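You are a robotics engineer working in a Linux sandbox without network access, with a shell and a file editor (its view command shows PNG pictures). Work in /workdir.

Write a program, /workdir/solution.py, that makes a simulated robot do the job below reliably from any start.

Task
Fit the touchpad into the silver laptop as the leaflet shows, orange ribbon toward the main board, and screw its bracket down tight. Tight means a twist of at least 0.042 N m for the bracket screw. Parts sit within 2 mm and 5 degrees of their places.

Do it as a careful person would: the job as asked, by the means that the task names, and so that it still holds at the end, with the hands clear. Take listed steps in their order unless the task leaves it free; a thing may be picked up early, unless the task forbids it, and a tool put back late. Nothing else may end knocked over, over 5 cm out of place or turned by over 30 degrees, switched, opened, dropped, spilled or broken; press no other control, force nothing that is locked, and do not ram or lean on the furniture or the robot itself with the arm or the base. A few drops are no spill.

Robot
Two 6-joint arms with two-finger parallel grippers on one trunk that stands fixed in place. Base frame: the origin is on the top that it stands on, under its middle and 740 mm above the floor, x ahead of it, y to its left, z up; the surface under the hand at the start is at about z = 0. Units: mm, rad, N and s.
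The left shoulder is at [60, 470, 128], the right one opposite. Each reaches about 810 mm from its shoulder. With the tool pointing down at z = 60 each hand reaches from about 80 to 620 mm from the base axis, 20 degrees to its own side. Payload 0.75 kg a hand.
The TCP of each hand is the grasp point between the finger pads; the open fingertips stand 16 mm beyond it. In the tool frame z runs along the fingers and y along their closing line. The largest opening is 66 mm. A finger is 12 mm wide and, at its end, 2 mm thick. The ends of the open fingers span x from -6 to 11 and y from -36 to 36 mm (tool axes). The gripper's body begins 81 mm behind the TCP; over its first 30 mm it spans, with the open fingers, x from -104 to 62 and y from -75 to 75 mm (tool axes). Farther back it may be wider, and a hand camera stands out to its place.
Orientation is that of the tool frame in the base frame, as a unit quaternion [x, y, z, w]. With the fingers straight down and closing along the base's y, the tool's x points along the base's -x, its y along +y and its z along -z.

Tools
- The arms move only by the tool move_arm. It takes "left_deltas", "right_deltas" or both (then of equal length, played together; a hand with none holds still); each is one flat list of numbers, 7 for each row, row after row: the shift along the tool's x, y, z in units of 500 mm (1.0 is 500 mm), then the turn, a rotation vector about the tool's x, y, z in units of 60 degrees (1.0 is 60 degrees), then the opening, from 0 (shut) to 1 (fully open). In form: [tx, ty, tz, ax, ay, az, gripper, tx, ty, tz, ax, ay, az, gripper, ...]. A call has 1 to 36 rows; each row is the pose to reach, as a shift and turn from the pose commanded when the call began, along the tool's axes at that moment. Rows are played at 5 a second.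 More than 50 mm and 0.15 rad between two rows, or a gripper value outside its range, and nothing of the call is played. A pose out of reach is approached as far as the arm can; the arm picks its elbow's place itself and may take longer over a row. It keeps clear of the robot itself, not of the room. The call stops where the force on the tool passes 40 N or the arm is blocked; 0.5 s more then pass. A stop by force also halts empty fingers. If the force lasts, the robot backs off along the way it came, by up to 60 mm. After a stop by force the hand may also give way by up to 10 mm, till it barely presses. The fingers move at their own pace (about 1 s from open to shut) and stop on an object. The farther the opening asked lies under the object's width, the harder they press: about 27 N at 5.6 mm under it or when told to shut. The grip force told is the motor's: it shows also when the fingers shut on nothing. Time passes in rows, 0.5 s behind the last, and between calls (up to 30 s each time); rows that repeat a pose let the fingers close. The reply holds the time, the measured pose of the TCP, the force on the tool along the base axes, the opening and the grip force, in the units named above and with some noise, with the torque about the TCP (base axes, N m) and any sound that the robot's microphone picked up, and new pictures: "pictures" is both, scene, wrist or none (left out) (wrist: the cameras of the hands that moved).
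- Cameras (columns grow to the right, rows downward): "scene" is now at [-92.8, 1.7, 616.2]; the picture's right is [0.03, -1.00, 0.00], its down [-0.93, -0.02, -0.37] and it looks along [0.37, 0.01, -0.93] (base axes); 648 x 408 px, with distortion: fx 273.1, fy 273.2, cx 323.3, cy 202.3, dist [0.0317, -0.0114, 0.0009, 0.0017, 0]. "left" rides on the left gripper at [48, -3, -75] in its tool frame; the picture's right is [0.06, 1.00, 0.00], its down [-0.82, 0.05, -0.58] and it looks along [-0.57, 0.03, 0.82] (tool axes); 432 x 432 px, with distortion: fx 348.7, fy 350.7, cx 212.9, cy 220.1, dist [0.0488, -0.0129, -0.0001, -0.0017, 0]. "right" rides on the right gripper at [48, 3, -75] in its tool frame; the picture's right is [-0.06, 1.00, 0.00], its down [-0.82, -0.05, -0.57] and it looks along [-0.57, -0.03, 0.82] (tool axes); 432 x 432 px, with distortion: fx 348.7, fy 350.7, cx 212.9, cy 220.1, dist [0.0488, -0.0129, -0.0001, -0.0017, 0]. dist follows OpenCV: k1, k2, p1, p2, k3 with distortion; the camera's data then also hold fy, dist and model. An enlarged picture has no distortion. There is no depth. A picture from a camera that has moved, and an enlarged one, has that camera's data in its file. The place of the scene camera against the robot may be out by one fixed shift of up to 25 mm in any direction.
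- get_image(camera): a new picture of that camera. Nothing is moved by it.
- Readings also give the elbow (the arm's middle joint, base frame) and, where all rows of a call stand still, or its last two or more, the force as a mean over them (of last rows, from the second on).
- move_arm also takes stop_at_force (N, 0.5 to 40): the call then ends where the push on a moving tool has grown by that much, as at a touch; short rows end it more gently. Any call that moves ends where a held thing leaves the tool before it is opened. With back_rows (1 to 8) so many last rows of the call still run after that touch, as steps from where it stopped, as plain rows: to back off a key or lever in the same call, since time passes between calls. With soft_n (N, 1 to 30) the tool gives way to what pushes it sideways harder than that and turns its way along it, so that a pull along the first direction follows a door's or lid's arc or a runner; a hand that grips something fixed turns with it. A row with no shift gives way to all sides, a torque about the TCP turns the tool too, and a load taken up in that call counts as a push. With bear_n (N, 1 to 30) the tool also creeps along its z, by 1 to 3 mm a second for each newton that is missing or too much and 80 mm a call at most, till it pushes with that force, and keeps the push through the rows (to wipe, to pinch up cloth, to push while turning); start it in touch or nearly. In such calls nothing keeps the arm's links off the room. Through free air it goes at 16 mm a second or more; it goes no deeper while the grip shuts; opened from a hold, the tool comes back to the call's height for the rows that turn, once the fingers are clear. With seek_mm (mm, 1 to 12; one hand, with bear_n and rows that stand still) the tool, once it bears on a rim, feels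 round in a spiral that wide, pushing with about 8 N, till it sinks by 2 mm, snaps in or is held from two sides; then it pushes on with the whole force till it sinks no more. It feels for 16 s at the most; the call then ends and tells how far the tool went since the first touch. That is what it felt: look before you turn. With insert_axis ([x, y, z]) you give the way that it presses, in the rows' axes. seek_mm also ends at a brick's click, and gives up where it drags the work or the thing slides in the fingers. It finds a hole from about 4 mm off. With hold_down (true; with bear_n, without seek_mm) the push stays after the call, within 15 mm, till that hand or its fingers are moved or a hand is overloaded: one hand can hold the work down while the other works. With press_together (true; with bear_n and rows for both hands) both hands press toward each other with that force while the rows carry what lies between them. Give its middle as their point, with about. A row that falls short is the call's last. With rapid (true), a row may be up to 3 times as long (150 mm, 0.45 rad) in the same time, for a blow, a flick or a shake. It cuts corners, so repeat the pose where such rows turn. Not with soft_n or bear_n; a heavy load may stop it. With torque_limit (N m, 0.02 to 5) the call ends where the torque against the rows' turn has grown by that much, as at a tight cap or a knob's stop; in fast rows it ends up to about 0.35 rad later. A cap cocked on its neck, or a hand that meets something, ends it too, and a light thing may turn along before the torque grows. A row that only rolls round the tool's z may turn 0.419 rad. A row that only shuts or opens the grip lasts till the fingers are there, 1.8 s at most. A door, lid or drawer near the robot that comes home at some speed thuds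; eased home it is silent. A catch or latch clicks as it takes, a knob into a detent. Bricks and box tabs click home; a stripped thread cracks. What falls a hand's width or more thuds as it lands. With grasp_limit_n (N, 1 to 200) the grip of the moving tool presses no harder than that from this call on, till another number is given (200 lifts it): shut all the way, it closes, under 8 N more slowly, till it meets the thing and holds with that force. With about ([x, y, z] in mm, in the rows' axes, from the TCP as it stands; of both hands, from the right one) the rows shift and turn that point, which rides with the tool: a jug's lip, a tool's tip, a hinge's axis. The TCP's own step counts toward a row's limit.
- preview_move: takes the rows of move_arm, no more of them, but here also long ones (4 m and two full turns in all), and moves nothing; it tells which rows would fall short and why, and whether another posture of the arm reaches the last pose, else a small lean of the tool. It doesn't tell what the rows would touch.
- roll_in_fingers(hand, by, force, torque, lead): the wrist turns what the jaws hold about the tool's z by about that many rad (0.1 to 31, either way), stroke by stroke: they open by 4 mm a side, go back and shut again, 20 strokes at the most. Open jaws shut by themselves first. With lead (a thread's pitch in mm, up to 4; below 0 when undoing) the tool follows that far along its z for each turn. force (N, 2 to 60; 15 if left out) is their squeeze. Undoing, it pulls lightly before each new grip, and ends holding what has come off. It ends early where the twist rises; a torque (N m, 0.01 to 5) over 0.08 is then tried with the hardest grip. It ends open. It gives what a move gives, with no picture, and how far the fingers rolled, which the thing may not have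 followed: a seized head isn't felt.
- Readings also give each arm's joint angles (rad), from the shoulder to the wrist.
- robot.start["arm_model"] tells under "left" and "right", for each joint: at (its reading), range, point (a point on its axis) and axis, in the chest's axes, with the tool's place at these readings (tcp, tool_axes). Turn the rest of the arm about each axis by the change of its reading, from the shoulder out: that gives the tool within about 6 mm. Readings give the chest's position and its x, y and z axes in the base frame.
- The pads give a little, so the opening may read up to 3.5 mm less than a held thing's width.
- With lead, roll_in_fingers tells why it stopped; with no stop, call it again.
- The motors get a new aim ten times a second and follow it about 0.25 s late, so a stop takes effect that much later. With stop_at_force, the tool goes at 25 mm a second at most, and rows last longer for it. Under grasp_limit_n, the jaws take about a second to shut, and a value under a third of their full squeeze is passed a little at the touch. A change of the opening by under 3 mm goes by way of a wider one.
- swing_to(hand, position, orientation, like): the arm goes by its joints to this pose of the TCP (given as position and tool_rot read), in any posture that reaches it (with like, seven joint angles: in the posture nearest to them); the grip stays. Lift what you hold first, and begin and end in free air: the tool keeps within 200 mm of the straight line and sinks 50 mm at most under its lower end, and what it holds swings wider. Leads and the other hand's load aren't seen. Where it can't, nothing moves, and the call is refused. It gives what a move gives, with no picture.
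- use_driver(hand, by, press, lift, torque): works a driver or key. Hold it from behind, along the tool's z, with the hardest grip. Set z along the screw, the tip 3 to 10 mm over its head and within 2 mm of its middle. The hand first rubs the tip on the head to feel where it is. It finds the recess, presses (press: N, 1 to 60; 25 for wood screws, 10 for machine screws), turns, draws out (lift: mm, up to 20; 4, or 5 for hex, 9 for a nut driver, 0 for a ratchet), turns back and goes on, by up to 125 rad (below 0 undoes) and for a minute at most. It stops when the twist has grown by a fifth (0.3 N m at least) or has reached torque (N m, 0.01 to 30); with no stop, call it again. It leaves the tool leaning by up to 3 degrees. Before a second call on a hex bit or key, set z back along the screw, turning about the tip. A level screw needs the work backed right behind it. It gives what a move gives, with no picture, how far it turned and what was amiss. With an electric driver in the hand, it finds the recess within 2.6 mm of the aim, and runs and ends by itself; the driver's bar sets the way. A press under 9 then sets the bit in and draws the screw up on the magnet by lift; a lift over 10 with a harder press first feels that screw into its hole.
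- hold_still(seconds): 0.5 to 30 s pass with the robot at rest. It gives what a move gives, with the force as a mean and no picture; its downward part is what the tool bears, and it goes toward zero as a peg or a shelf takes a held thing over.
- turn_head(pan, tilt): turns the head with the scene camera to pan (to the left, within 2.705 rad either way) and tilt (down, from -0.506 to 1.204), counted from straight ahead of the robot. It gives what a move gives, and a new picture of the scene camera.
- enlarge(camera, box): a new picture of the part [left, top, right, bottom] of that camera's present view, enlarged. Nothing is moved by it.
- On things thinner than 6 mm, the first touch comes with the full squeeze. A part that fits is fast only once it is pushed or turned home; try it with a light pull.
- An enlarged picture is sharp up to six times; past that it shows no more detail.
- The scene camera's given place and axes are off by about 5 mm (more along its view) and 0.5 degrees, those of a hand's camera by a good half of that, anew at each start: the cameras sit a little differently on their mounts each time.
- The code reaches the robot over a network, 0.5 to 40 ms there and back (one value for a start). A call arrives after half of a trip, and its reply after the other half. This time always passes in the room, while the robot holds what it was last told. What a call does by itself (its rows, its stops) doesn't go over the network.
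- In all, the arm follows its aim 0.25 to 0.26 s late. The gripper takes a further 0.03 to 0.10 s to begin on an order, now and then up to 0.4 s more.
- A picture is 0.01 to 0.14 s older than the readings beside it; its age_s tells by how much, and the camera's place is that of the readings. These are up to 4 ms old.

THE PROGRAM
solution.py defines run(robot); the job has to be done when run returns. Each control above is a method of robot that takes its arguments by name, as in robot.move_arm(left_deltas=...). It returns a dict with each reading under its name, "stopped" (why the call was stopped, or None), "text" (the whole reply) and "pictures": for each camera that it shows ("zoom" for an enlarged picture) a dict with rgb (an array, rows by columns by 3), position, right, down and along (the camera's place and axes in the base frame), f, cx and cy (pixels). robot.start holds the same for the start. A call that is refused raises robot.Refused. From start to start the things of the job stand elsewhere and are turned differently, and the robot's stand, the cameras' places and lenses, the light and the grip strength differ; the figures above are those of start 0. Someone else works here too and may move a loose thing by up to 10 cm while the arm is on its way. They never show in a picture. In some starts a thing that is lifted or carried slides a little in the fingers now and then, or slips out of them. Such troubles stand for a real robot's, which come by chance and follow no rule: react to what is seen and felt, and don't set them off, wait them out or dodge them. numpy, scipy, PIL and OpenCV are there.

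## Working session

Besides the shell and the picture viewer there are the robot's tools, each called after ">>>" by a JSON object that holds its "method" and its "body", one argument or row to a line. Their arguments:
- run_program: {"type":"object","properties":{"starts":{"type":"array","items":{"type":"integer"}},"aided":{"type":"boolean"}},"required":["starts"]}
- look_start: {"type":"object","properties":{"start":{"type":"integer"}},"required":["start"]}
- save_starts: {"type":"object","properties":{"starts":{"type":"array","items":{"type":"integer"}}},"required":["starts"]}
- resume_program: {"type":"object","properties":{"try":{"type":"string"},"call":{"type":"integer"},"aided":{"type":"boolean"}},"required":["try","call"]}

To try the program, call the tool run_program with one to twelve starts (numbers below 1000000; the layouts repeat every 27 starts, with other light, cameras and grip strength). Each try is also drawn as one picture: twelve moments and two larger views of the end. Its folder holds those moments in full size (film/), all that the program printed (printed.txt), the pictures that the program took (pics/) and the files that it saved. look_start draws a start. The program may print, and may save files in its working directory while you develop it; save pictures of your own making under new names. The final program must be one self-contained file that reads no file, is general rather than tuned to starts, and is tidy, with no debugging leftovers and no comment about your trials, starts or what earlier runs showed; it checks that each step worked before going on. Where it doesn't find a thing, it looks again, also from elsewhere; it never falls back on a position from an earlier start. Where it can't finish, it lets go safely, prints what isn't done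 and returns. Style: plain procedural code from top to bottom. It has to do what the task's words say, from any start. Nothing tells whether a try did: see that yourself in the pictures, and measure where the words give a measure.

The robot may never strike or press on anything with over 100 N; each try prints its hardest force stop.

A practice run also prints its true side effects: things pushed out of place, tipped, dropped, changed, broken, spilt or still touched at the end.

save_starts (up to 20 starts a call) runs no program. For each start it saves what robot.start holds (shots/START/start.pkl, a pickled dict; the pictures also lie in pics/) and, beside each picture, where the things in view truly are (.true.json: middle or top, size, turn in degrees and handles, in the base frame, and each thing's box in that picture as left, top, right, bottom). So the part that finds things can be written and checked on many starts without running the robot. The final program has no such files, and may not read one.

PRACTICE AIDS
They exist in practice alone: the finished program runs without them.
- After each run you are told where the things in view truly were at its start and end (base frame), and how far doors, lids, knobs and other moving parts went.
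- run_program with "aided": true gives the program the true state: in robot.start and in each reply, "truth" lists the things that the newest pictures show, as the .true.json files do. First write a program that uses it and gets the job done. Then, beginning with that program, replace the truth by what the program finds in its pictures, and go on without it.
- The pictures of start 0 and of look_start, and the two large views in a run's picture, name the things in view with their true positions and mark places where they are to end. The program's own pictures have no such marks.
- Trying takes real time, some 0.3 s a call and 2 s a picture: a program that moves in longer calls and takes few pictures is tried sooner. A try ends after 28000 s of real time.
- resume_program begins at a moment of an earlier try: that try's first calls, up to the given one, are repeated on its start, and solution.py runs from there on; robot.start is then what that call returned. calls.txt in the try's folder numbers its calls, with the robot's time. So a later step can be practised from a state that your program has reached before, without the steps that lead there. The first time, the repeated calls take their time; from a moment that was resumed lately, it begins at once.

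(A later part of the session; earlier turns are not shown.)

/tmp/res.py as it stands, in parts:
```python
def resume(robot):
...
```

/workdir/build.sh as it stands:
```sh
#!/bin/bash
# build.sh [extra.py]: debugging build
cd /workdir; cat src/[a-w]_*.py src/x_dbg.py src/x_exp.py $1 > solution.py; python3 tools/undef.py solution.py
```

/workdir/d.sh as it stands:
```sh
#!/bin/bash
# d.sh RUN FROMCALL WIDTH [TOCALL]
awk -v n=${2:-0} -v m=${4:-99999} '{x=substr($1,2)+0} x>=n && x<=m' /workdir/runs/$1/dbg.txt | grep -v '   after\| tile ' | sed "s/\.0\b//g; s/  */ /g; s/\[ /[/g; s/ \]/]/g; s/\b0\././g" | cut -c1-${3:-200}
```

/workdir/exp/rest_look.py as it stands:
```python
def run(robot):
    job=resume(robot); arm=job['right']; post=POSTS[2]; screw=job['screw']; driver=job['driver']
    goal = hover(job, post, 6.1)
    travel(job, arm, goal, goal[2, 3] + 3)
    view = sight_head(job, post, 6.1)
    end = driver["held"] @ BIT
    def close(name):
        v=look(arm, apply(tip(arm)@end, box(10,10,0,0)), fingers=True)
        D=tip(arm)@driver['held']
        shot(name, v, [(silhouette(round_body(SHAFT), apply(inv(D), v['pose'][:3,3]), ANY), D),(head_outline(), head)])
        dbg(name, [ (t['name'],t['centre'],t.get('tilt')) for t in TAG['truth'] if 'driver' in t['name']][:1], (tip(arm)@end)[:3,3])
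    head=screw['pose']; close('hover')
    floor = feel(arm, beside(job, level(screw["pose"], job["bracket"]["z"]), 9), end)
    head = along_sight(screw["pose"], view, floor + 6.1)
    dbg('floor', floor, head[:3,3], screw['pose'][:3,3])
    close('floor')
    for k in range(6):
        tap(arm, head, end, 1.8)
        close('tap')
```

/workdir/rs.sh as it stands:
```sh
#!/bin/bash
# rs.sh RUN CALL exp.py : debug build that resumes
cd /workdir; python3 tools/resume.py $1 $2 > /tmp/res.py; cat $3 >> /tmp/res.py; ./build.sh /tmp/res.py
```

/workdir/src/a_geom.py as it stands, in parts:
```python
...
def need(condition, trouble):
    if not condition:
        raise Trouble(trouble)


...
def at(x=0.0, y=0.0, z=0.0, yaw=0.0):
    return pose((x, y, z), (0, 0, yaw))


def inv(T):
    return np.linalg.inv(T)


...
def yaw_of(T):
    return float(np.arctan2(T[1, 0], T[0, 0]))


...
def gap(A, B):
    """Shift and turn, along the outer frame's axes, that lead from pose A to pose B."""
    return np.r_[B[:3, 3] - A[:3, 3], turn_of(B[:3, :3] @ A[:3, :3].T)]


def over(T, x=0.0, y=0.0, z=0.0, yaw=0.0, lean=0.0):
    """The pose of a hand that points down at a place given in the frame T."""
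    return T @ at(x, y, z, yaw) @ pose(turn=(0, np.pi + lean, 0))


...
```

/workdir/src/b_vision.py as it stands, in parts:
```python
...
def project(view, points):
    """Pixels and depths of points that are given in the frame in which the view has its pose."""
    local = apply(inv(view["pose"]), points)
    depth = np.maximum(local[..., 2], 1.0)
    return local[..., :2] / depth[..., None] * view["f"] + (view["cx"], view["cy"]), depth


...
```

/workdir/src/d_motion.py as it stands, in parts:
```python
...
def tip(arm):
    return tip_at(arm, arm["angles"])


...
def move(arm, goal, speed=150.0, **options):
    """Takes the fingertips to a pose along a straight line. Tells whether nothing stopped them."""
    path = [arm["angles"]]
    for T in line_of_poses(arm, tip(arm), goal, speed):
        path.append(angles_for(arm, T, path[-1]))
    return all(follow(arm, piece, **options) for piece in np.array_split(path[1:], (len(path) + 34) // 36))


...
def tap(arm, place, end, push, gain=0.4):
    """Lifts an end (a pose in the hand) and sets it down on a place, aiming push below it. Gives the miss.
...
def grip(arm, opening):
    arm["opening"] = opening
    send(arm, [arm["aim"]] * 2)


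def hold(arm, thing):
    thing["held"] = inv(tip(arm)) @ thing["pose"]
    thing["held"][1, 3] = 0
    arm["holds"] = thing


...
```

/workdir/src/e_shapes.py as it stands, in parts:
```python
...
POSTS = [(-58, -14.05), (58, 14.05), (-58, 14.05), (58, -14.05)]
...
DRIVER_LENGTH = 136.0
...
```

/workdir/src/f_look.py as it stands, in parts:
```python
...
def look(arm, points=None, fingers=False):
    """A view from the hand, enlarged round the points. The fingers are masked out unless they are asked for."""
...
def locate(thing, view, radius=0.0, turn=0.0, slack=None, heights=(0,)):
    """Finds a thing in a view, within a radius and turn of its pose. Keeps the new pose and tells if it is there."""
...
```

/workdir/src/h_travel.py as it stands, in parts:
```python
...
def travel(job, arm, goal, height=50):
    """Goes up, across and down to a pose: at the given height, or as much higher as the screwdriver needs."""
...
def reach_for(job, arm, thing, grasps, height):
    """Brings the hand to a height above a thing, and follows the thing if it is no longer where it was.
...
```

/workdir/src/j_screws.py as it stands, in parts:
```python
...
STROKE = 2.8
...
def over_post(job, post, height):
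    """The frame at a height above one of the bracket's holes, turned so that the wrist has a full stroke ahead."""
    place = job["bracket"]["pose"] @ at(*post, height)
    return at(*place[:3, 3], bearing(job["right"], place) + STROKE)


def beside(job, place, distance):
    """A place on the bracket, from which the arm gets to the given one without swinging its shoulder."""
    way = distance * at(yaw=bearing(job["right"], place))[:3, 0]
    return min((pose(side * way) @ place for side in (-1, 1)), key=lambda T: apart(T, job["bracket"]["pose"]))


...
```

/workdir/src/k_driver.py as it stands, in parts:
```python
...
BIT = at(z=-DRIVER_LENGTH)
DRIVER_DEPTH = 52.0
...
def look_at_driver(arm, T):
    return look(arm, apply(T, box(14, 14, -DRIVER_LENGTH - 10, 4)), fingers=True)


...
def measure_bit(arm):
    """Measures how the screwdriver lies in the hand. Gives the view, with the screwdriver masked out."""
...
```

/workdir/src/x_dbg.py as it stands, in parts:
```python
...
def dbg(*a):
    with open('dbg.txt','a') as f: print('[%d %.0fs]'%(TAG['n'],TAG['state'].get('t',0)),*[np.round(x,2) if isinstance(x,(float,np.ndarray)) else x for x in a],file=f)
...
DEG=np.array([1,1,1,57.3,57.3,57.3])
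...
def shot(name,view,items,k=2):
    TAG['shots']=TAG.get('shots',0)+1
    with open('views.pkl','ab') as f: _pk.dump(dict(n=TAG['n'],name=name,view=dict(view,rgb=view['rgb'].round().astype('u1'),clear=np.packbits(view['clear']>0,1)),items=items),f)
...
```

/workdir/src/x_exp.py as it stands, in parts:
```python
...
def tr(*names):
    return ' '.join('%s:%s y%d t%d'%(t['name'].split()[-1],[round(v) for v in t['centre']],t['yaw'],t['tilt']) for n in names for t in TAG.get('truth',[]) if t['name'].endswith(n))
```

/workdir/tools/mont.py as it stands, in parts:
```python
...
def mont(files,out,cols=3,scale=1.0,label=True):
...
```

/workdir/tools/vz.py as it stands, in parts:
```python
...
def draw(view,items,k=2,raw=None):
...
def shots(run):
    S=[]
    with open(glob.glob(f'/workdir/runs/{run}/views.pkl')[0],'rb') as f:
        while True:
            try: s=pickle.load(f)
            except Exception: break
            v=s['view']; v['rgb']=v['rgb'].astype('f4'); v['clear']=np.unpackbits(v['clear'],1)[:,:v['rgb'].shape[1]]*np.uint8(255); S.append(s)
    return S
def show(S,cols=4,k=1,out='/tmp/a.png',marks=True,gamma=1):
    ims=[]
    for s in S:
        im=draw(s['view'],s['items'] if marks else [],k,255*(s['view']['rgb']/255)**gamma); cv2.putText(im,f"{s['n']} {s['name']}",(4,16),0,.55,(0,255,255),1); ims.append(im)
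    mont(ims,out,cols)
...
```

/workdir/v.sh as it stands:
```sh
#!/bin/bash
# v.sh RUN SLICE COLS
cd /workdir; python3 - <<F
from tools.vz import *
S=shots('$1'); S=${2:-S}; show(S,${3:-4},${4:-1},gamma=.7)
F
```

View /tmp/a.png

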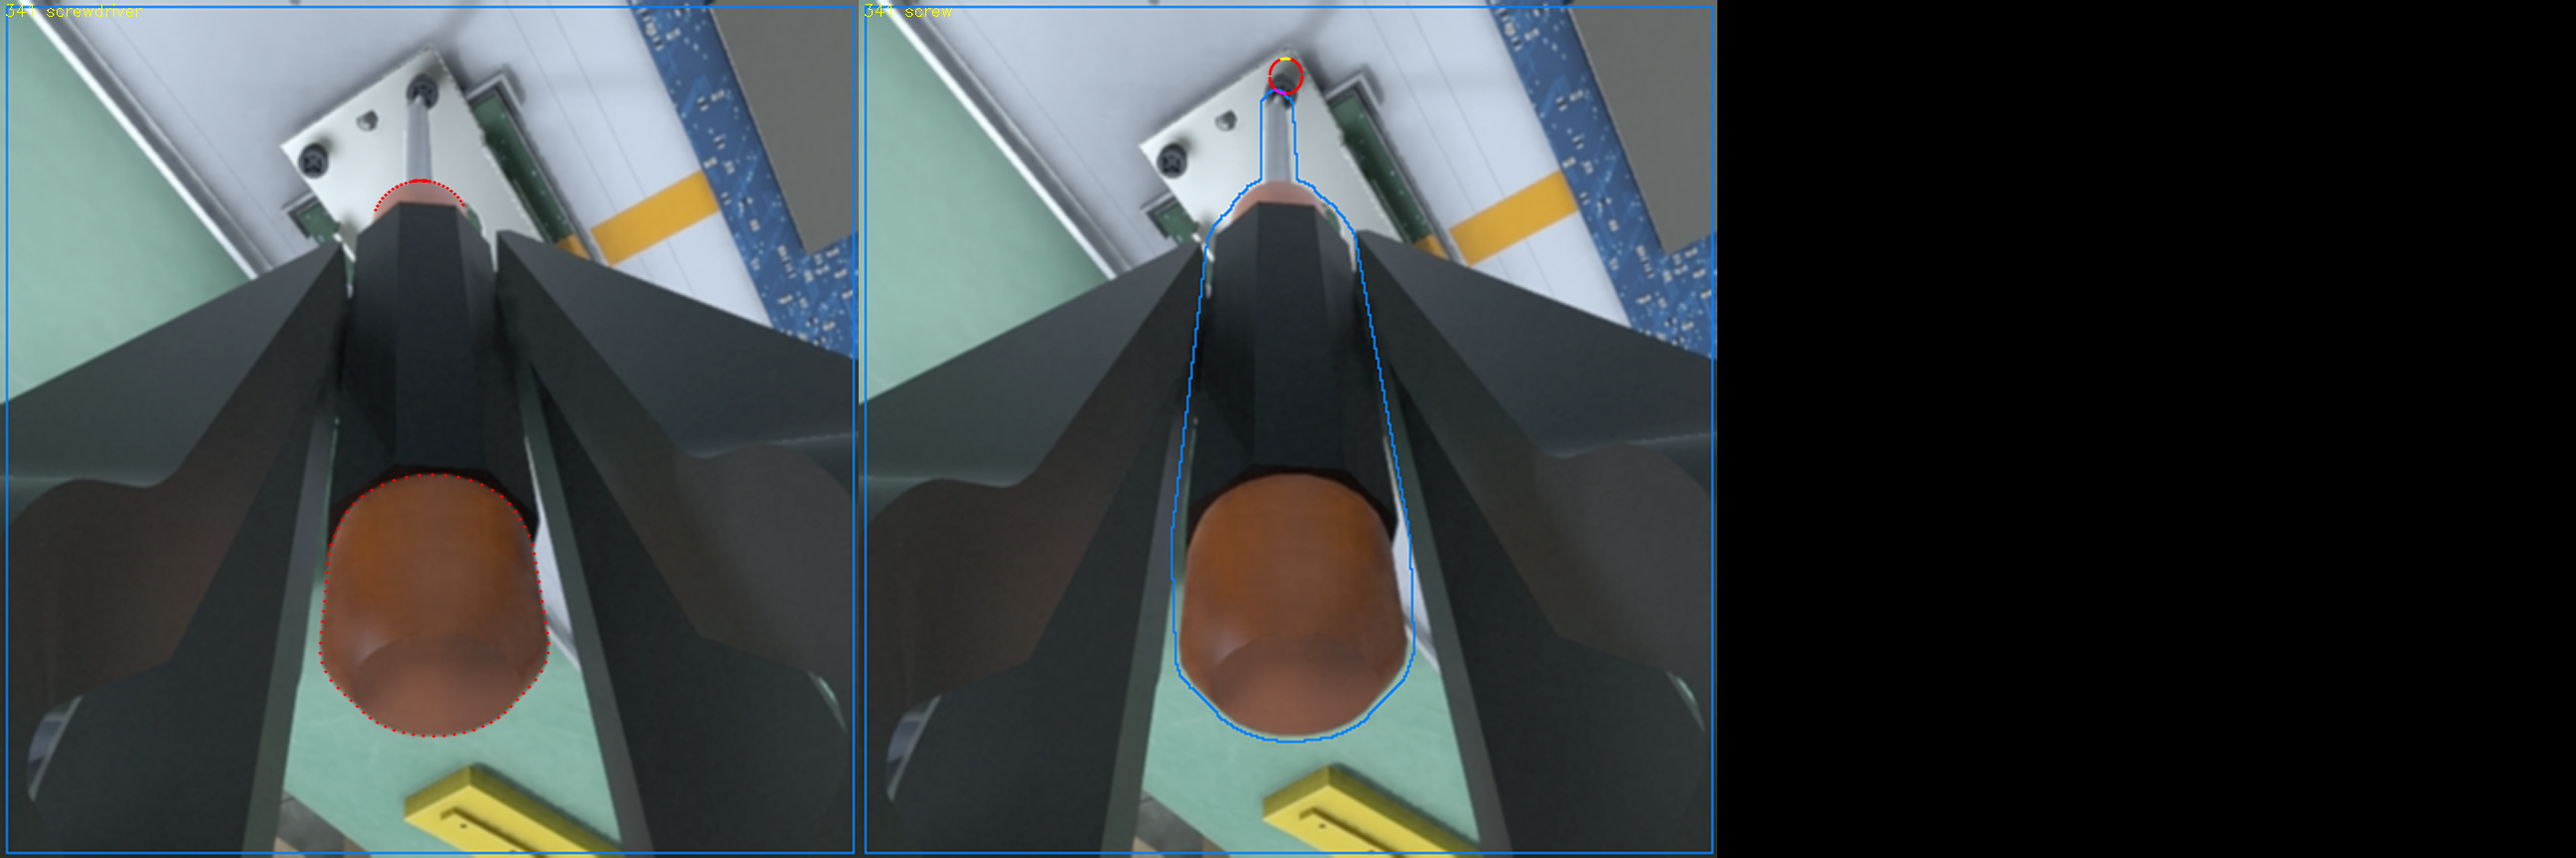

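```bash
cd /workdir; cat > tools/crop.py <<'E'
from tools.vz import *
def crops(S,r=30,k=5,cols=5,out='/tmp/a.png',gamma=.6,idx=-1,marks=True):
    ims=[]
    for s in S:
        v=s['view']; c=project(v,s['items'][idx][1][:3,3])[0]
        im=draw(v,s['items'] if marks else [],k,255*(v['rgb']/255)**gamma)
        im=cv2.getRectSubPix(im,(2*r*k,2*r*k),tuple(float(x) for x in (c+.5)*k-.5)); cv2.putText(im,f"{s['n']} {s['name']}",(4,16),0,.55,(0,255,255),1); ims.append(im)
    mont(ims,out,cols)
E
python3 - <<E
from tools.crop import *
S=[s for s in shots('042_start0') if s['name']=='screw'][:10]
crops(S)
E
```

```text
(no output)
```

View /tmp/a.png

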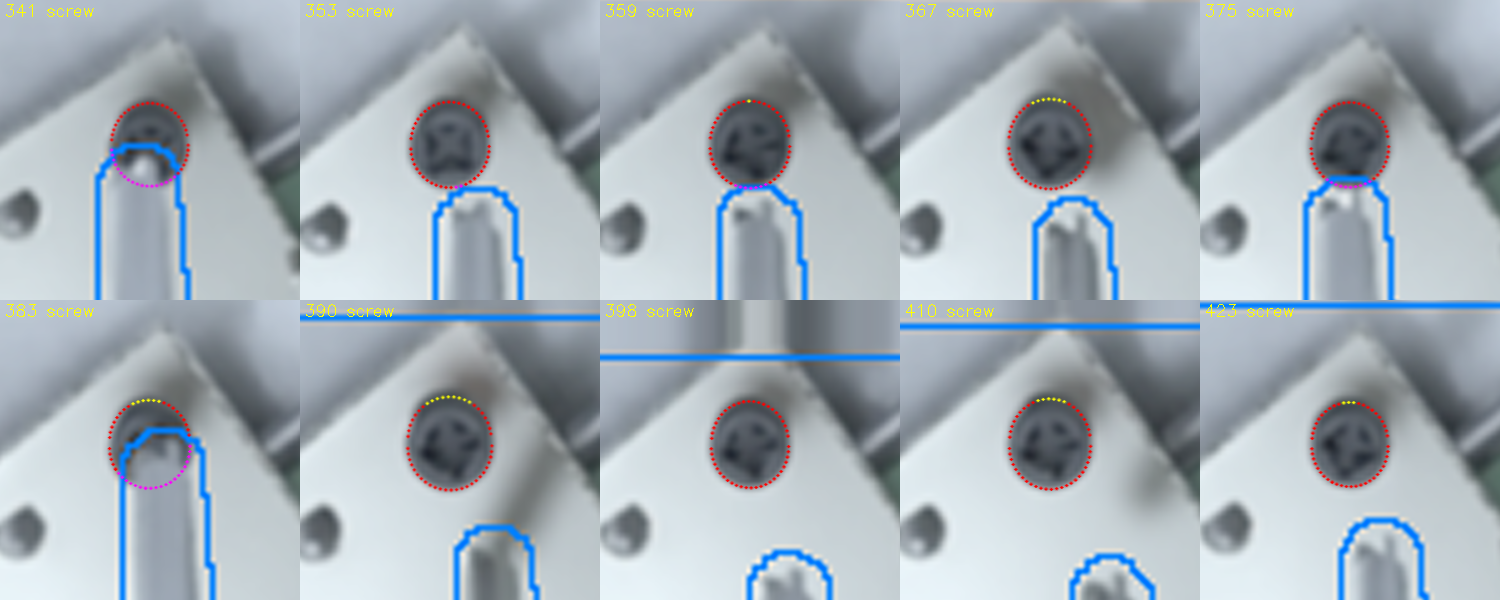

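```bash
cd /workdir; sed -i 's/    goal = hover(job, post, 6.1)/    job["bracket"]["pose"][:2,3]+=(-2,-4.5); goal = hover(job, post, 6.1)/' exp/rest_look.py; ./rs.sh 035_start0 337 exp/rest_look.py
```

```text
(no output)
```

>>> {"method": "resume_program", "body": {
  "try": "035_start0",
  "call": 337,
  "aided": true
}}

```text
start 0: the program ran to its end; ended at 545 s after 33 calls; force stops 0; side effects: tp driver is still touched; picture: runs/044_start0/film.png
truly, at the start (base frame, mm): green touchpad middle [277.0, 342.0, 14.0], turned -103.0 degrees; touchpad bracket middle [190.0, 367.0, 16.0], turned -108.0 degrees; leaflet middle [497.0, 49.0, 133.0], turned -97.0 degrees; small screwdriver middle [325.0, -286.0, 76.0], turned -85.0 degrees; silver laptop middle [208.0, 30.0, 10.0], turned -90.0 degrees; screwdriver stand middle [324.0, -285.0, 23.0], turned -85.0 degrees; parts board middle [234.0, 354.0, 6.0], turned -106.0 degrees; duct tape middle [530.0, -390.0, 24.0], turned -90.0 degrees; screw rack middle [14.0, -237.0, 7.0], turned -77.0 degrees; mug middle [520.0, 430.0, 48.0], turned 60.0 degrees
truly, at the end (base frame, mm): green touchpad middle [139.0, 28.0, 11.0], turned -90.0 degrees; touchpad bracket middle [139.0, 29.0, 18.0], turned -90.0 degrees; bracket screw middle [125.0, 86.0, 17.0], turned 101.0 degrees; bracket screw middle [153.0, 86.0, 17.0], turned 97.0 degrees; small screwdriver middle [153.0, 86.0, 89.0], turned -148.0 degrees; silver laptop middle [208.0, 29.0, 10.0], turned -90.0 degrees; parts board middle [234.0, 354.0, 6.0], turned -106.0 degrees; leaflet middle [497.0, 49.0, 133.0], turned -97.0 degrees; mug middle [520.0, 430.0, 48.0], turned 60.0 degrees; screw rack middle [16.0,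 -236.0, 7.0], turned -77.0 degrees; screwdriver stand middle [324.0, -286.0, 23.0], turned -85.0 degrees
```

```bash
cd /workdir; cat runs/044_start0/dbg.txt; ./v.sh 044_start0 'S[2:]' 4 1
```

```text
[341 508s] locate screwdriver 1.0 1.0 [ 0.07 -0.02 -0.17 -0.05  0.1   0.  ] @ [141.25  89.79 171.26]
[341 508s] bit [-0.91 -0.17 83.61] 0.79
[341 508s] locate screw 0.62 1.0 [-0.3   0.15  0.    0.   -0.   -0.  ] @ [143.15  91.66  20.7 ]
[343 509s] hover [('small screwdriver', [151.0, 85.0, 104.0], 1)] [141.47  91.7   35.17]
[344 512s] tap -4 [ 0.01 -1.13 -0.04] 7.7 0.78
[345 514s] tap -4 [-0.64 -1.75  0.34] 2.8 1.35
[346 516s] tap -4 [-1.16 -1.14  0.26] 2.1 1.45
[347 519s] tap -4 [ 0.61 -0.17  6.31] 1.7 1.02
[348 521s] tap 1.0 [ 0.13 -0.17 -0.44] 7.3 0.76
[349 523s] tap 2.04 [ 0.51  0.3  -0.16] 7.4 0.79
[350 526s] tap 1.76 [ 0.25  0.33 -0.13] 7.6 0.86
[350 526s] floor 14.47 [143.13  91.62  20.57] [143.15  91.66  20.7 ]
[352 526s] floor [('small screwdriver', [152.0, 77.0, 83.0], 1)] [142.09  83.23  14.46]
[353 529s] tap 1.8 [ 0.07 -0.01 -0.46] 6.9 0.81
[355 529s] tap [('small screwdriver', [153.0, 86.0, 89.0], 1)] [143.21  91.77  20.11]
[356 532s] tap 1.8 [ 0.41 -0.24 -0.38] 4.4 0.84
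[358 532s] tap [('small screwdriver', [153.0, 86.0, 89.0], 1)] [143.7   91.96  20.09]
[359 535s] tap 1.8 [ 0.32  0.42 -0.48] 7.7 0.7
[361 536s] tap [('small screwdriver', [153.0, 86.0, 89.0], 1)] [143.47  92.26  20.09]
[362 538s] tap 1.8 [-0.06  1.04 -0.37] 6.0 0.78
[364 539s] tap [('small screwdriver', [153.0, 87.0, 89.0], 2)] [143.19  92.88  20.18]
[365 541s] tap 1.8 [ 0.64 -0.06 -0.3 ] 5.8 0.87
[367 542s] tap [('small screwdriver', [153.0, 86.0, 89.0], 2)] [143.77  91.66  20.29]
[368 544s] tap 1.8 [-0.07  0.24 -0.19] -0.8 0.94
[370 545s] tap [('small screwdriver', [153.0, 86.0, 89.0], 2)] [143.07  92.11  20.48]
```

View /tmp/a.png

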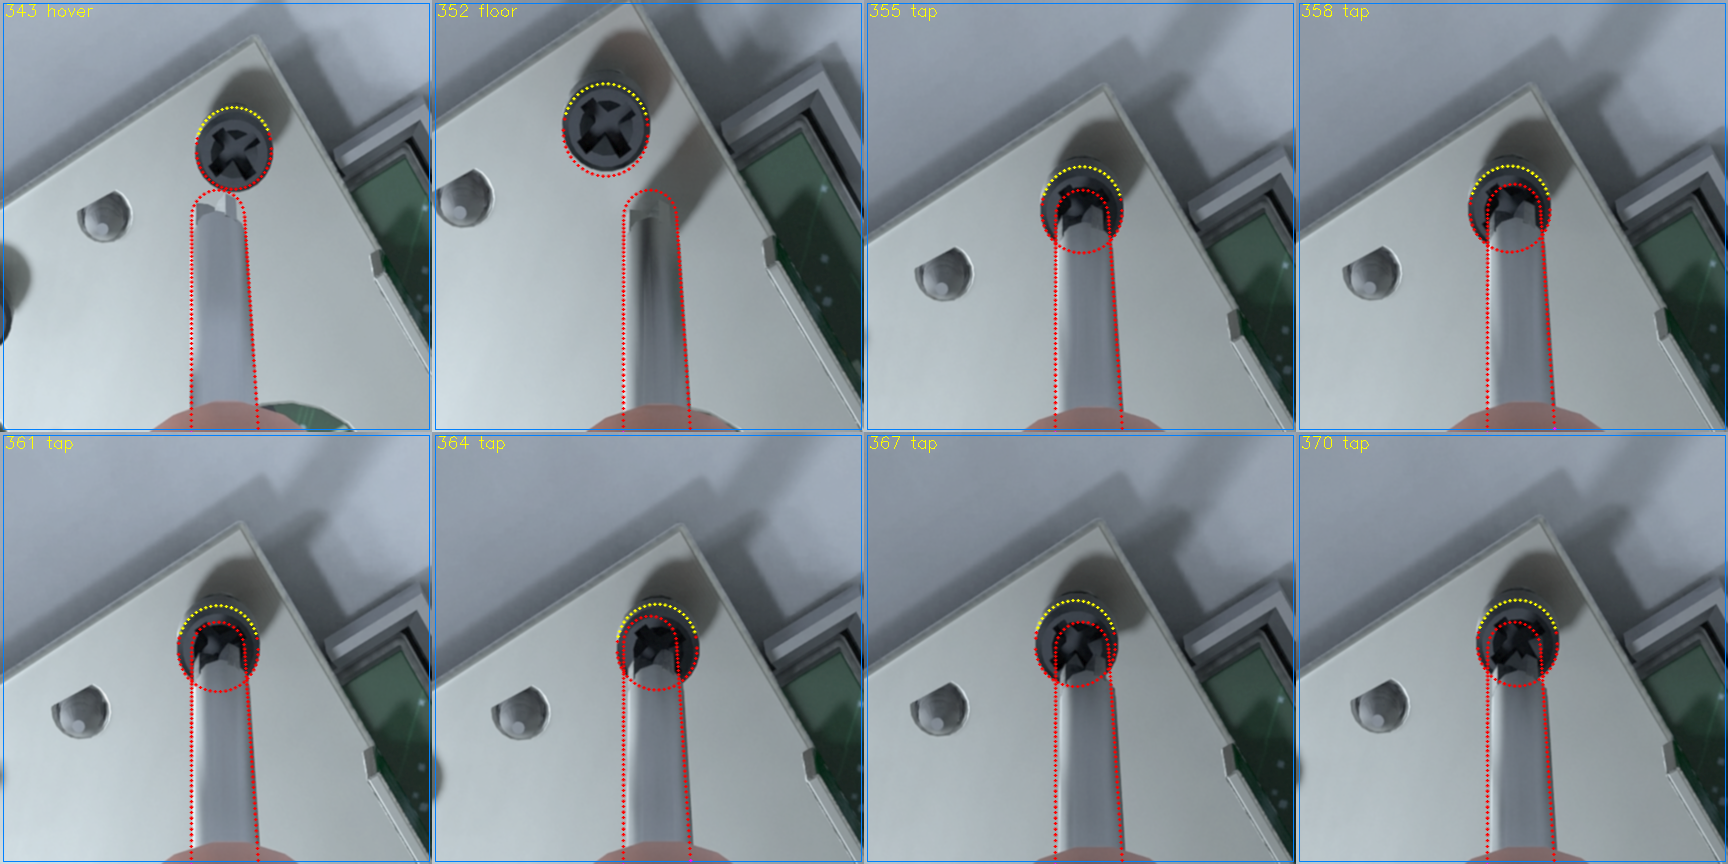

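```bash
cd /workdir; cat > exp/pivot.py <<'E'
def run(robot):
    job=resume(robot); arm=job['right']; post=POSTS[2]; screw=job['screw']; driver=job['driver']
    job["bracket"]["pose"][:2,3]+=(-2,-4.5)
    for q6 in (-1.57,-2.8,-0.3,-1.57):
        place=beside(job, over_post(job, post, 0), 9)@at(yaw=-STROKE-q6)
        end=driver['held']@BIT
        travel(job, arm, at(z=12)@place@inv(end), 0)
        dbg('Q6', arm['angles'][5])
        measure_bit(arm)
        end=over(at(*(driver['held']@BIT)[:3,3]))
        arm['trim']=np.zeros(6)
        for g in (.8,.5): tap(arm, place, end, -4, g)
        for k in range(4):
            tap(arm, place, end, 1.8); tap(arm, place, end, 1.8)
            measure_bit(arm)
            end=over(at(*(driver['held']@BIT)[:3,3]))
E
./rs.sh 035_start0 337 exp/pivot.py
```

```text
(no output)
```

>>> {"method": "resume_program", "body": {
  "try": "035_start0",
  "call": 337
}}

```text
start 0: the program ran to its end; ended at 635 s after 86 calls; force stops 0; side effects: tp driver is still touched; picture: runs/045_start0/film.png
truly, at the start (base frame, mm): green touchpad middle [277.0, 342.0, 14.0], turned -103.0 degrees; touchpad bracket middle [190.0, 367.0, 16.0], turned -108.0 degrees; leaflet middle [497.0, 49.0, 133.0], turned -97.0 degrees; small screwdriver middle [325.0, -286.0, 76.0], turned -85.0 degrees; silver laptop middle [208.0, 30.0, 10.0], turned -90.0 degrees; screwdriver stand middle [324.0, -285.0, 23.0], turned -85.0 degrees; parts board middle [234.0, 354.0, 6.0], turned -106.0 degrees; duct tape middle [530.0, -390.0, 24.0], turned -90.0 degrees; screw rack middle [14.0, -237.0, 7.0], turned -77.0 degrees; mug middle [520.0, 430.0, 48.0], turned 60.0 degrees
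truly, at the end (base frame, mm): green touchpad middle [139.0, 28.0, 11.0], turned -90.0 degrees; touchpad bracket middle [139.0, 29.0, 18.0], turned -90.0 degrees; bracket screw middle [153.0, 86.0, 17.0], turned 96.0 degrees; small screwdriver middle [151.0, 77.0, 83.0], turned 141.0 degrees; silver laptop middle [208.0, 29.0, 10.0], turned -90.0 degrees; parts board middle [234.0, 354.0, 6.0], turned -106.0 degrees; leaflet middle [497.0, 49.0, 133.0], turned -97.0 degrees; mug middle [520.0, 430.0, 48.0], turned 60.0 degrees; screw rack middle [16.0, -236.0, 7.0], turned -77.0 degrees
```

```bash
cd /workdir; ./d.sh 045_start0 0 120 | grep -v locate
```

```text
[339 511s] Q6 -1.68
[341 511s] bit [-.99 -.28 83.63] .78
[342 514s] tap -4 [1.42 .5 5.26] 2.6 .11
[343 516s] tap -4 [.27 -1.07 2.94] 1.9 .25
[344 518s] tap 1.8 [-.22 -.56 -.21] 2.5 .17
[345 521s] tap 1.8 [-.84 .08 -.19] 2.6 .32
[347 522s] bit [-.88 -.24 83.63] .83
[348 524s] tap 1.8 [-.11 .22 -.19] 3.1 .49
[349 526s] tap 1.8 [-.45 .42 -.01] 2.5 .32
[351 527s] bit [-.98 -.23 83.65] .8
[352 529s] tap 1.8 [-.45 .38 2.76] 2.8 .4
[353 532s] tap 1.8 [.13 -.64 -.16] 2.7 .17
[355 532s] bit [-.98 -.2 83.64] .78
[356 535s] tap 1.8 [-.35 -.04 -.1] 3.2 .37
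[357 537s] tap 1.8 [-.12 -.17 -.12] 3 .19
[359 538s] bit [-.96 -.16 83.62] .79
[361 542s] Q6 -2.9
[363 543s] bit [-.94 -.2 83.59] .76
[364 546s] tap -4 [.32 .07 2.22] 1 .17
[365 548s] tap -4 [1.33 -.24 5.48] 2.9 .31
[366 550s] tap 1.8 [.72 .16 -.1] 3.1 .16
[367 553s] tap 1.8 [.06 .82 -.06] 3.3 .26
[369 553s] bit [-1.04 -.14 83.6] .71
[370 556s] tap 1.8 [-.49 .32 -.05] 3.4 .41
[371 558s] tap 1.8 [.03 .15 -.1] 3.6 .14
[373 559s] bit [-1.18 -.16 83.61] .62
[374 561s] tap 1.8 [-.18 .14 -.1] 4 .1
[375 564s] tap 1.8 [-.77 .02 -.1] 3.6 .19
[377 564s] bit [-1.18 -.04 83.61] .6
[378 567s] tap 1.8 [.1 .26 -.01] 3.7 .05
[379 569s] tap 1.8 [.11 .26 -.02] 4 .03
[381 570s] bit [-1.21 -.17 83.61] .58
[382 577s] Q6 -.4
[384 577s] bit [-1.3 -.18 83.64] .56
[385 580s] tap -4 [1.11 .17 3.19] 3 .27
[386 582s] tap -4 [.1 1.01 7.02] 1.6 .02
[387 584s] tap 1.8 [-.66 .68 -.22] 3.6 .35
[388 587s] tap 1.8 [.05 -.45 -.27] 1.7 .01
[390 588s] bit [-1.21 -.12 83.64] .62
[391 590s] tap 1.8 [.06 .37 -.2] 3.5 .49
[392 592s] tap 1.8 [-.24 -.27 -.25] 5.1 0
[394 593s] bit [-1.14 -.14 83.65] .68
[395 596s] tap 1.8 [-.33 -.62 -.22] 5.8 .26
[396 598s] tap 1.8 [-.17 .12 -.16] 4.2 .01
[398 599s] bit [-1.09 -.16 83.66] .72
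[399 601s] tap 1.8 [-.04 .38 -.17] 4.4 .09
[400 603s] tap 1.8 [.18 -.06 -.16] 4.7 .23
[402 604s] bit [-.91 -.1 83.64] .83
[403 608s] Q6 -1.67
[405 609s] bit [-.9 -.09 83.62] .82
[406 611s] tap -4 [2. .98 1.25] 2.1 .16
[407 613s] tap -4 [-.33 -.99 5.46] 2.7 .49
[408 616s] tap 1.8 [-.61 -.16 -.11] 3.3 .21
[409 618s] tap 1.8 [-.52 .51 -.11] 3.8 .24
[411 619s] bit [-.8 -.18 83.63] .88
[412 621s] tap 1.8 [-.06 .62 -.12] 3.2 .23
[413 623s] tap 1.8 [-.06 1.36 .07] 2.8 .23
[415 624s] bit [-.92 -.09 83.61] .82
[416 626s] tap 1.8 [.02 -.31 -.13] 3 .25
[417 629s] tap 1.8 [.05 .27 -.13] 3.6 .16
[419 630s] bit [-.89 -.04 83.62] .84
[420 632s] tap 1.8 [-.94 .3 -.12] 2.9 .3
[421 634s] tap 1.8 [-.6 1.05 -.12] 3.4 .14
[423 635s] bit [-.9 -.03 83.63] .84
```

```bash
cd /workdir; python3 - <<E
from tools.vz import *
S=shots('044_start0')[2:]
ims=[]
for s in S:
    im=255*(s['view']['rgb']/255)**.55
    im=cv2.resize(im[130:280,165:275,::-1].astype('u1'),None,fx=4,fy=4,interpolation=cv2.INTER_CUBIC)
    c=project(s['view'],(s['items'][0][1]@BIT)[:3,3])[0]
    cv2.drawMarker(im,tuple(int(v) for v in (c-(165,130)+.5)*4),(0,0,255),0,10)
    cv2.putText(im,f"{s['n']} {s['name']} {s['view']['cx']:.0f} {s['view']['cy']:.0f}",(4,16),0,.55,(0,255,255),1)
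    ims.append(im)
mont(ims,'/tmp/a.png',4)
E
```

```text
(no output)
```

View /tmp/a.png

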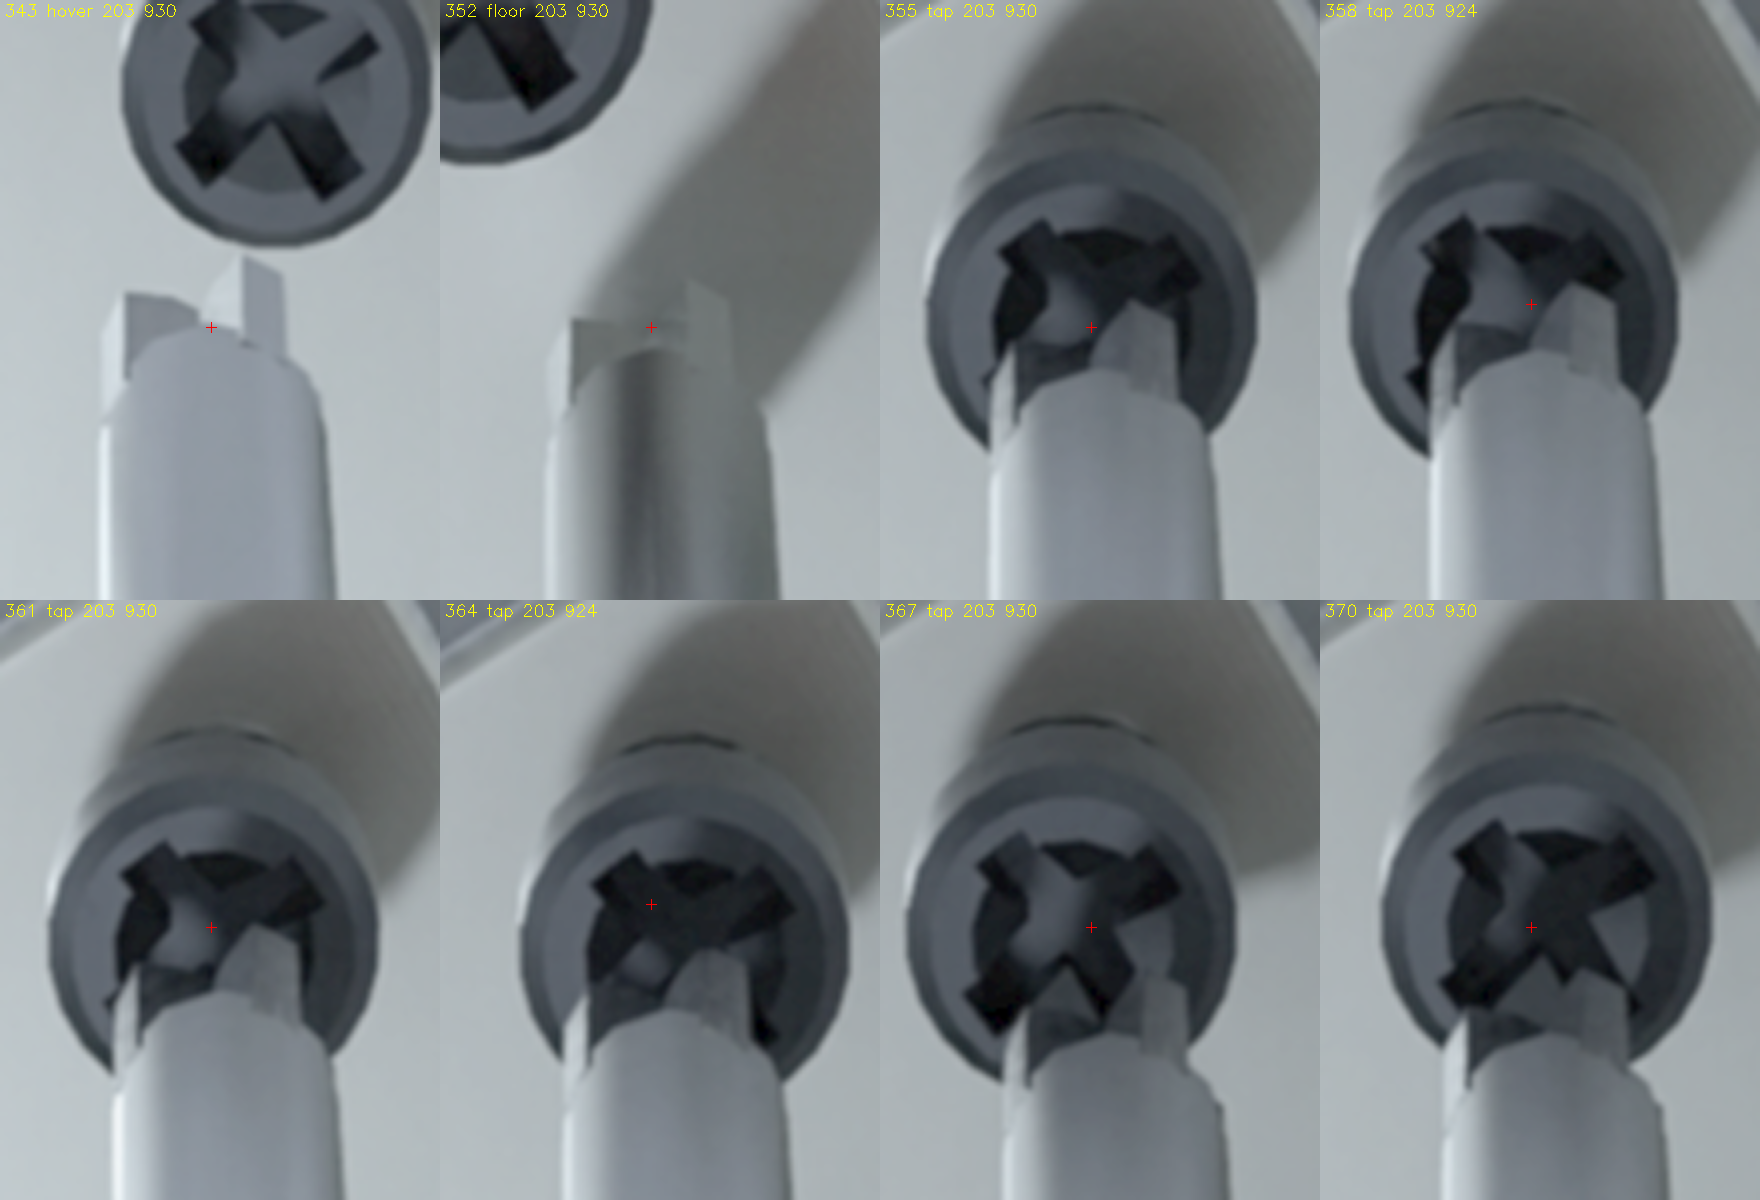

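```bash
cd /workdir; ./d.sh 035_start0 0 150 337; cat > exp/deep.py <<'E'
def run(robot):
    job=resume(robot)
    arm, driver, stand = job["right"], job["driver"], job["stand"]
    arm["opening"] = 44
    grasp = reach_for(job, arm, stand, driver_grasps, DRIVER_DEPTH + 30)
    yaw = yaw_of(stand["pose"] @ grasp) + np.pi
    driver["pose"] = at(*stand["pose"][:3, 3], yaw) @ inv(BIT)
    for radius in (8, 3):
        need(locate(driver, look_at_driver(arm, driver["pose"]), radius), "the screwdriver was not seen in its stand")
        goal = over(at(*(driver["pose"] @ BIT)[:3, 3]), 0, 0, DRIVER_LENGTH - DRIVER_DEPTH, yaw)
        move(arm, goal, 60)
    for d in (70,80,86,90,93,96,99,102):
        g=over(at(*(driver["pose"] @ BIT)[:3, 3]), 0, 0, DRIVER_LENGTH - d, yaw)
        move(arm,g,15,learn=False)
        dbg('depth',d,gap(g,tip(arm))*DEG,arm['force'])
        if d in (70,90,102): shot('open',look(arm,fingers=True),[])
    grip(arm,0)
    dbg('shut',arm['width'],gap(g,tip(arm))*DEG,arm['force'])
    shot('shut',look(arm,fingers=True),[])
    hold(arm,driver)
    move(arm, at(z=55) @ g, 40)
    dbg('up',arm['width'],arm['force'],tr('screwdriver'))
    shot('up',look(arm,fingers=True),[])
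E
./rs.sh 034_start0 315 exp/deep.py
```

```text
[318 472s] grasp screwdriver's stand [317.41 -276.27 92.] 1.5 0
[323 480s] locate screwdriver's stand .62 .6 [1.54 .02 10.09 -.13 -.36 .] @ [318.96 -276.25 18.09]
[325 480s] locate screwdriver .87 1 [.44 -2.02 -6.71 -.31 -.1 .] @ [319.4 -278.27 147.38]
[328 484s] locate screwdriver .55 .97 [.92 -.04 -.33 .71 .46 -.] @ [320.32 -278.31 147.05]
[333 488s] grab screwdriver 17.7 [-2.78 -.18 -52.54 .04 .87 .12]
```

>>> {"method": "resume_program", "body": {
  "try": "034_start0",
  "call": 315,
  "aided": true
}}

```text
start 0: the program ran to its end; ended at 504 s after 34 calls; force stops 0; side effects: tp driver is still touched; picture: runs/046_start0/film.png
truly, at the start (base frame, mm): green touchpad middle [277.0, 342.0, 14.0], turned -103.0 degrees; touchpad bracket middle [190.0, 367.0, 16.0], turned -108.0 degrees; leaflet middle [497.0, 49.0, 133.0], turned -97.0 degrees; small screwdriver middle [325.0, -286.0, 76.0], turned -85.0 degrees; silver laptop middle [208.0, 30.0, 10.0], turned -90.0 degrees; screwdriver stand middle [324.0, -285.0, 23.0], turned -85.0 degrees; parts board middle [234.0, 354.0, 6.0], turned -106.0 degrees; duct tape middle [530.0, -390.0, 24.0], turned -90.0 degrees; screw rack middle [14.0, -237.0, 7.0], turned -77.0 degrees; mug middle [520.0, 430.0, 48.0], turned 60.0 degrees
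truly, at the end (base frame, mm): green touchpad middle [139.0, 28.0, 11.0], turned -90.0 degrees; touchpad bracket middle [139.0, 28.0, 18.0], turned -90.0 degrees; small screwdriver middle [324.0, -285.0, 119.0], turned -84.0 degrees; screwdriver stand middle [325.0, -285.0, 23.0], turned -86.0 degrees; duct tape middle [530.0, -390.0, 24.0], turned -90.0 degrees; parts board middle [234.0, 354.0, 6.0], turned -106.0 degrees; blue drive carton middle [250.0, -560.0, 9.0], turned -95.0 degrees; screw rack middle [16.0, -236.0, 7.0], turned -77.0 degrees; mug middle [520.0, 430.0, 48.0], turned 60.0 degrees; silver laptop middle [208.0, 29.0, 10.0], turned -90.0 degrees; leaflet middle [497.0, 49.0, 133.0], turned -97.0 degrees; green memory carton middle [110.0, -570.0, 9.0], turned -86.0 degrees; flat brown box left back ear middle [232.0, -696.0, 2.0], turned to 0.0 degrees (shut 90.0, open 0.0); flat brown box left lid wing middle [319.0, -706.0, 2.0], turned to 0.0 degrees (shut 90.0, open 0.0)
truly, parts that move: flat brown box left back ear turns from 90 (shut) to 0 (open) degrees: 0 at the start, 0 to 0 on the way, 0 at the end; flat brown box left lid wing turns from 90 (shut) to 0 (open) degrees: 0 at the start, 0 to 0 on the way, 0 at the end
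```

```bash
cd /workdir; ./d.sh 046_start0 0 150;  ./v.sh 046_start0 'S[-6:]' 3 1
```

```text
[318 472s] grasp screwdriver's stand [317.41 -276.27 92.] 1.5 0
[323 480s] locate screwdriver's stand .63 .62 [1.38 -.49 9.12 -.13 -.32 -.] @ [318.8 -276.76 17.12]
[325 480s] locate screwdriver .87 1 [.7 -1.66 -5.6 -.29 -.09 -.] @ [319.5 -278.42 147.52]
[328 484s] locate screwdriver .57 .98 [1.04 .11 -.68 .7 .52 -.] @ [320.54 -278.31 146.84]
[330 487s] depth 70 [.64 1. -1.71 -.04 .12 -.42] [2.8 1.6 3.2]
[333 489s] depth 80 [.2 .44 -.82 -.04 .11 -.09] [.3 .6 3.5]
[334 490s] depth 86 [-.12 .34 -.58 -.12 .22 -.08] [.3 1.3 3.6]
[335 491s] depth 90 [.37 .76 -.24 -.13 .24 -.08] [.9 .9 4.1]
[338 493s] depth 93 [1.28 .71 .98 .07 -.16 -.15] [3.7 2.6 4.]
[339 494s] depth 96 [2.75 3.38 3.86 .77 -.59 -.32] [3.6 1.3 12.5]
[340 496s] depth 99 [4.03 4.11 6.88 1.01 -.94 -.32] [1.8 1.2 18.2]
[341 498s] depth 102 [5.45 4.59 9.72 1.09 -1.35 -.2] [-.1 .1 22.4]
[344 500s] shut 12.3 [-.03 .32 9.18 .22 -.39 .01] [-8.5 -6.5 34.8]
[347 503s] up 12.2 [-.3 .1 -5.6] screwdriver:[324, -285, 119] y-84 t1
```

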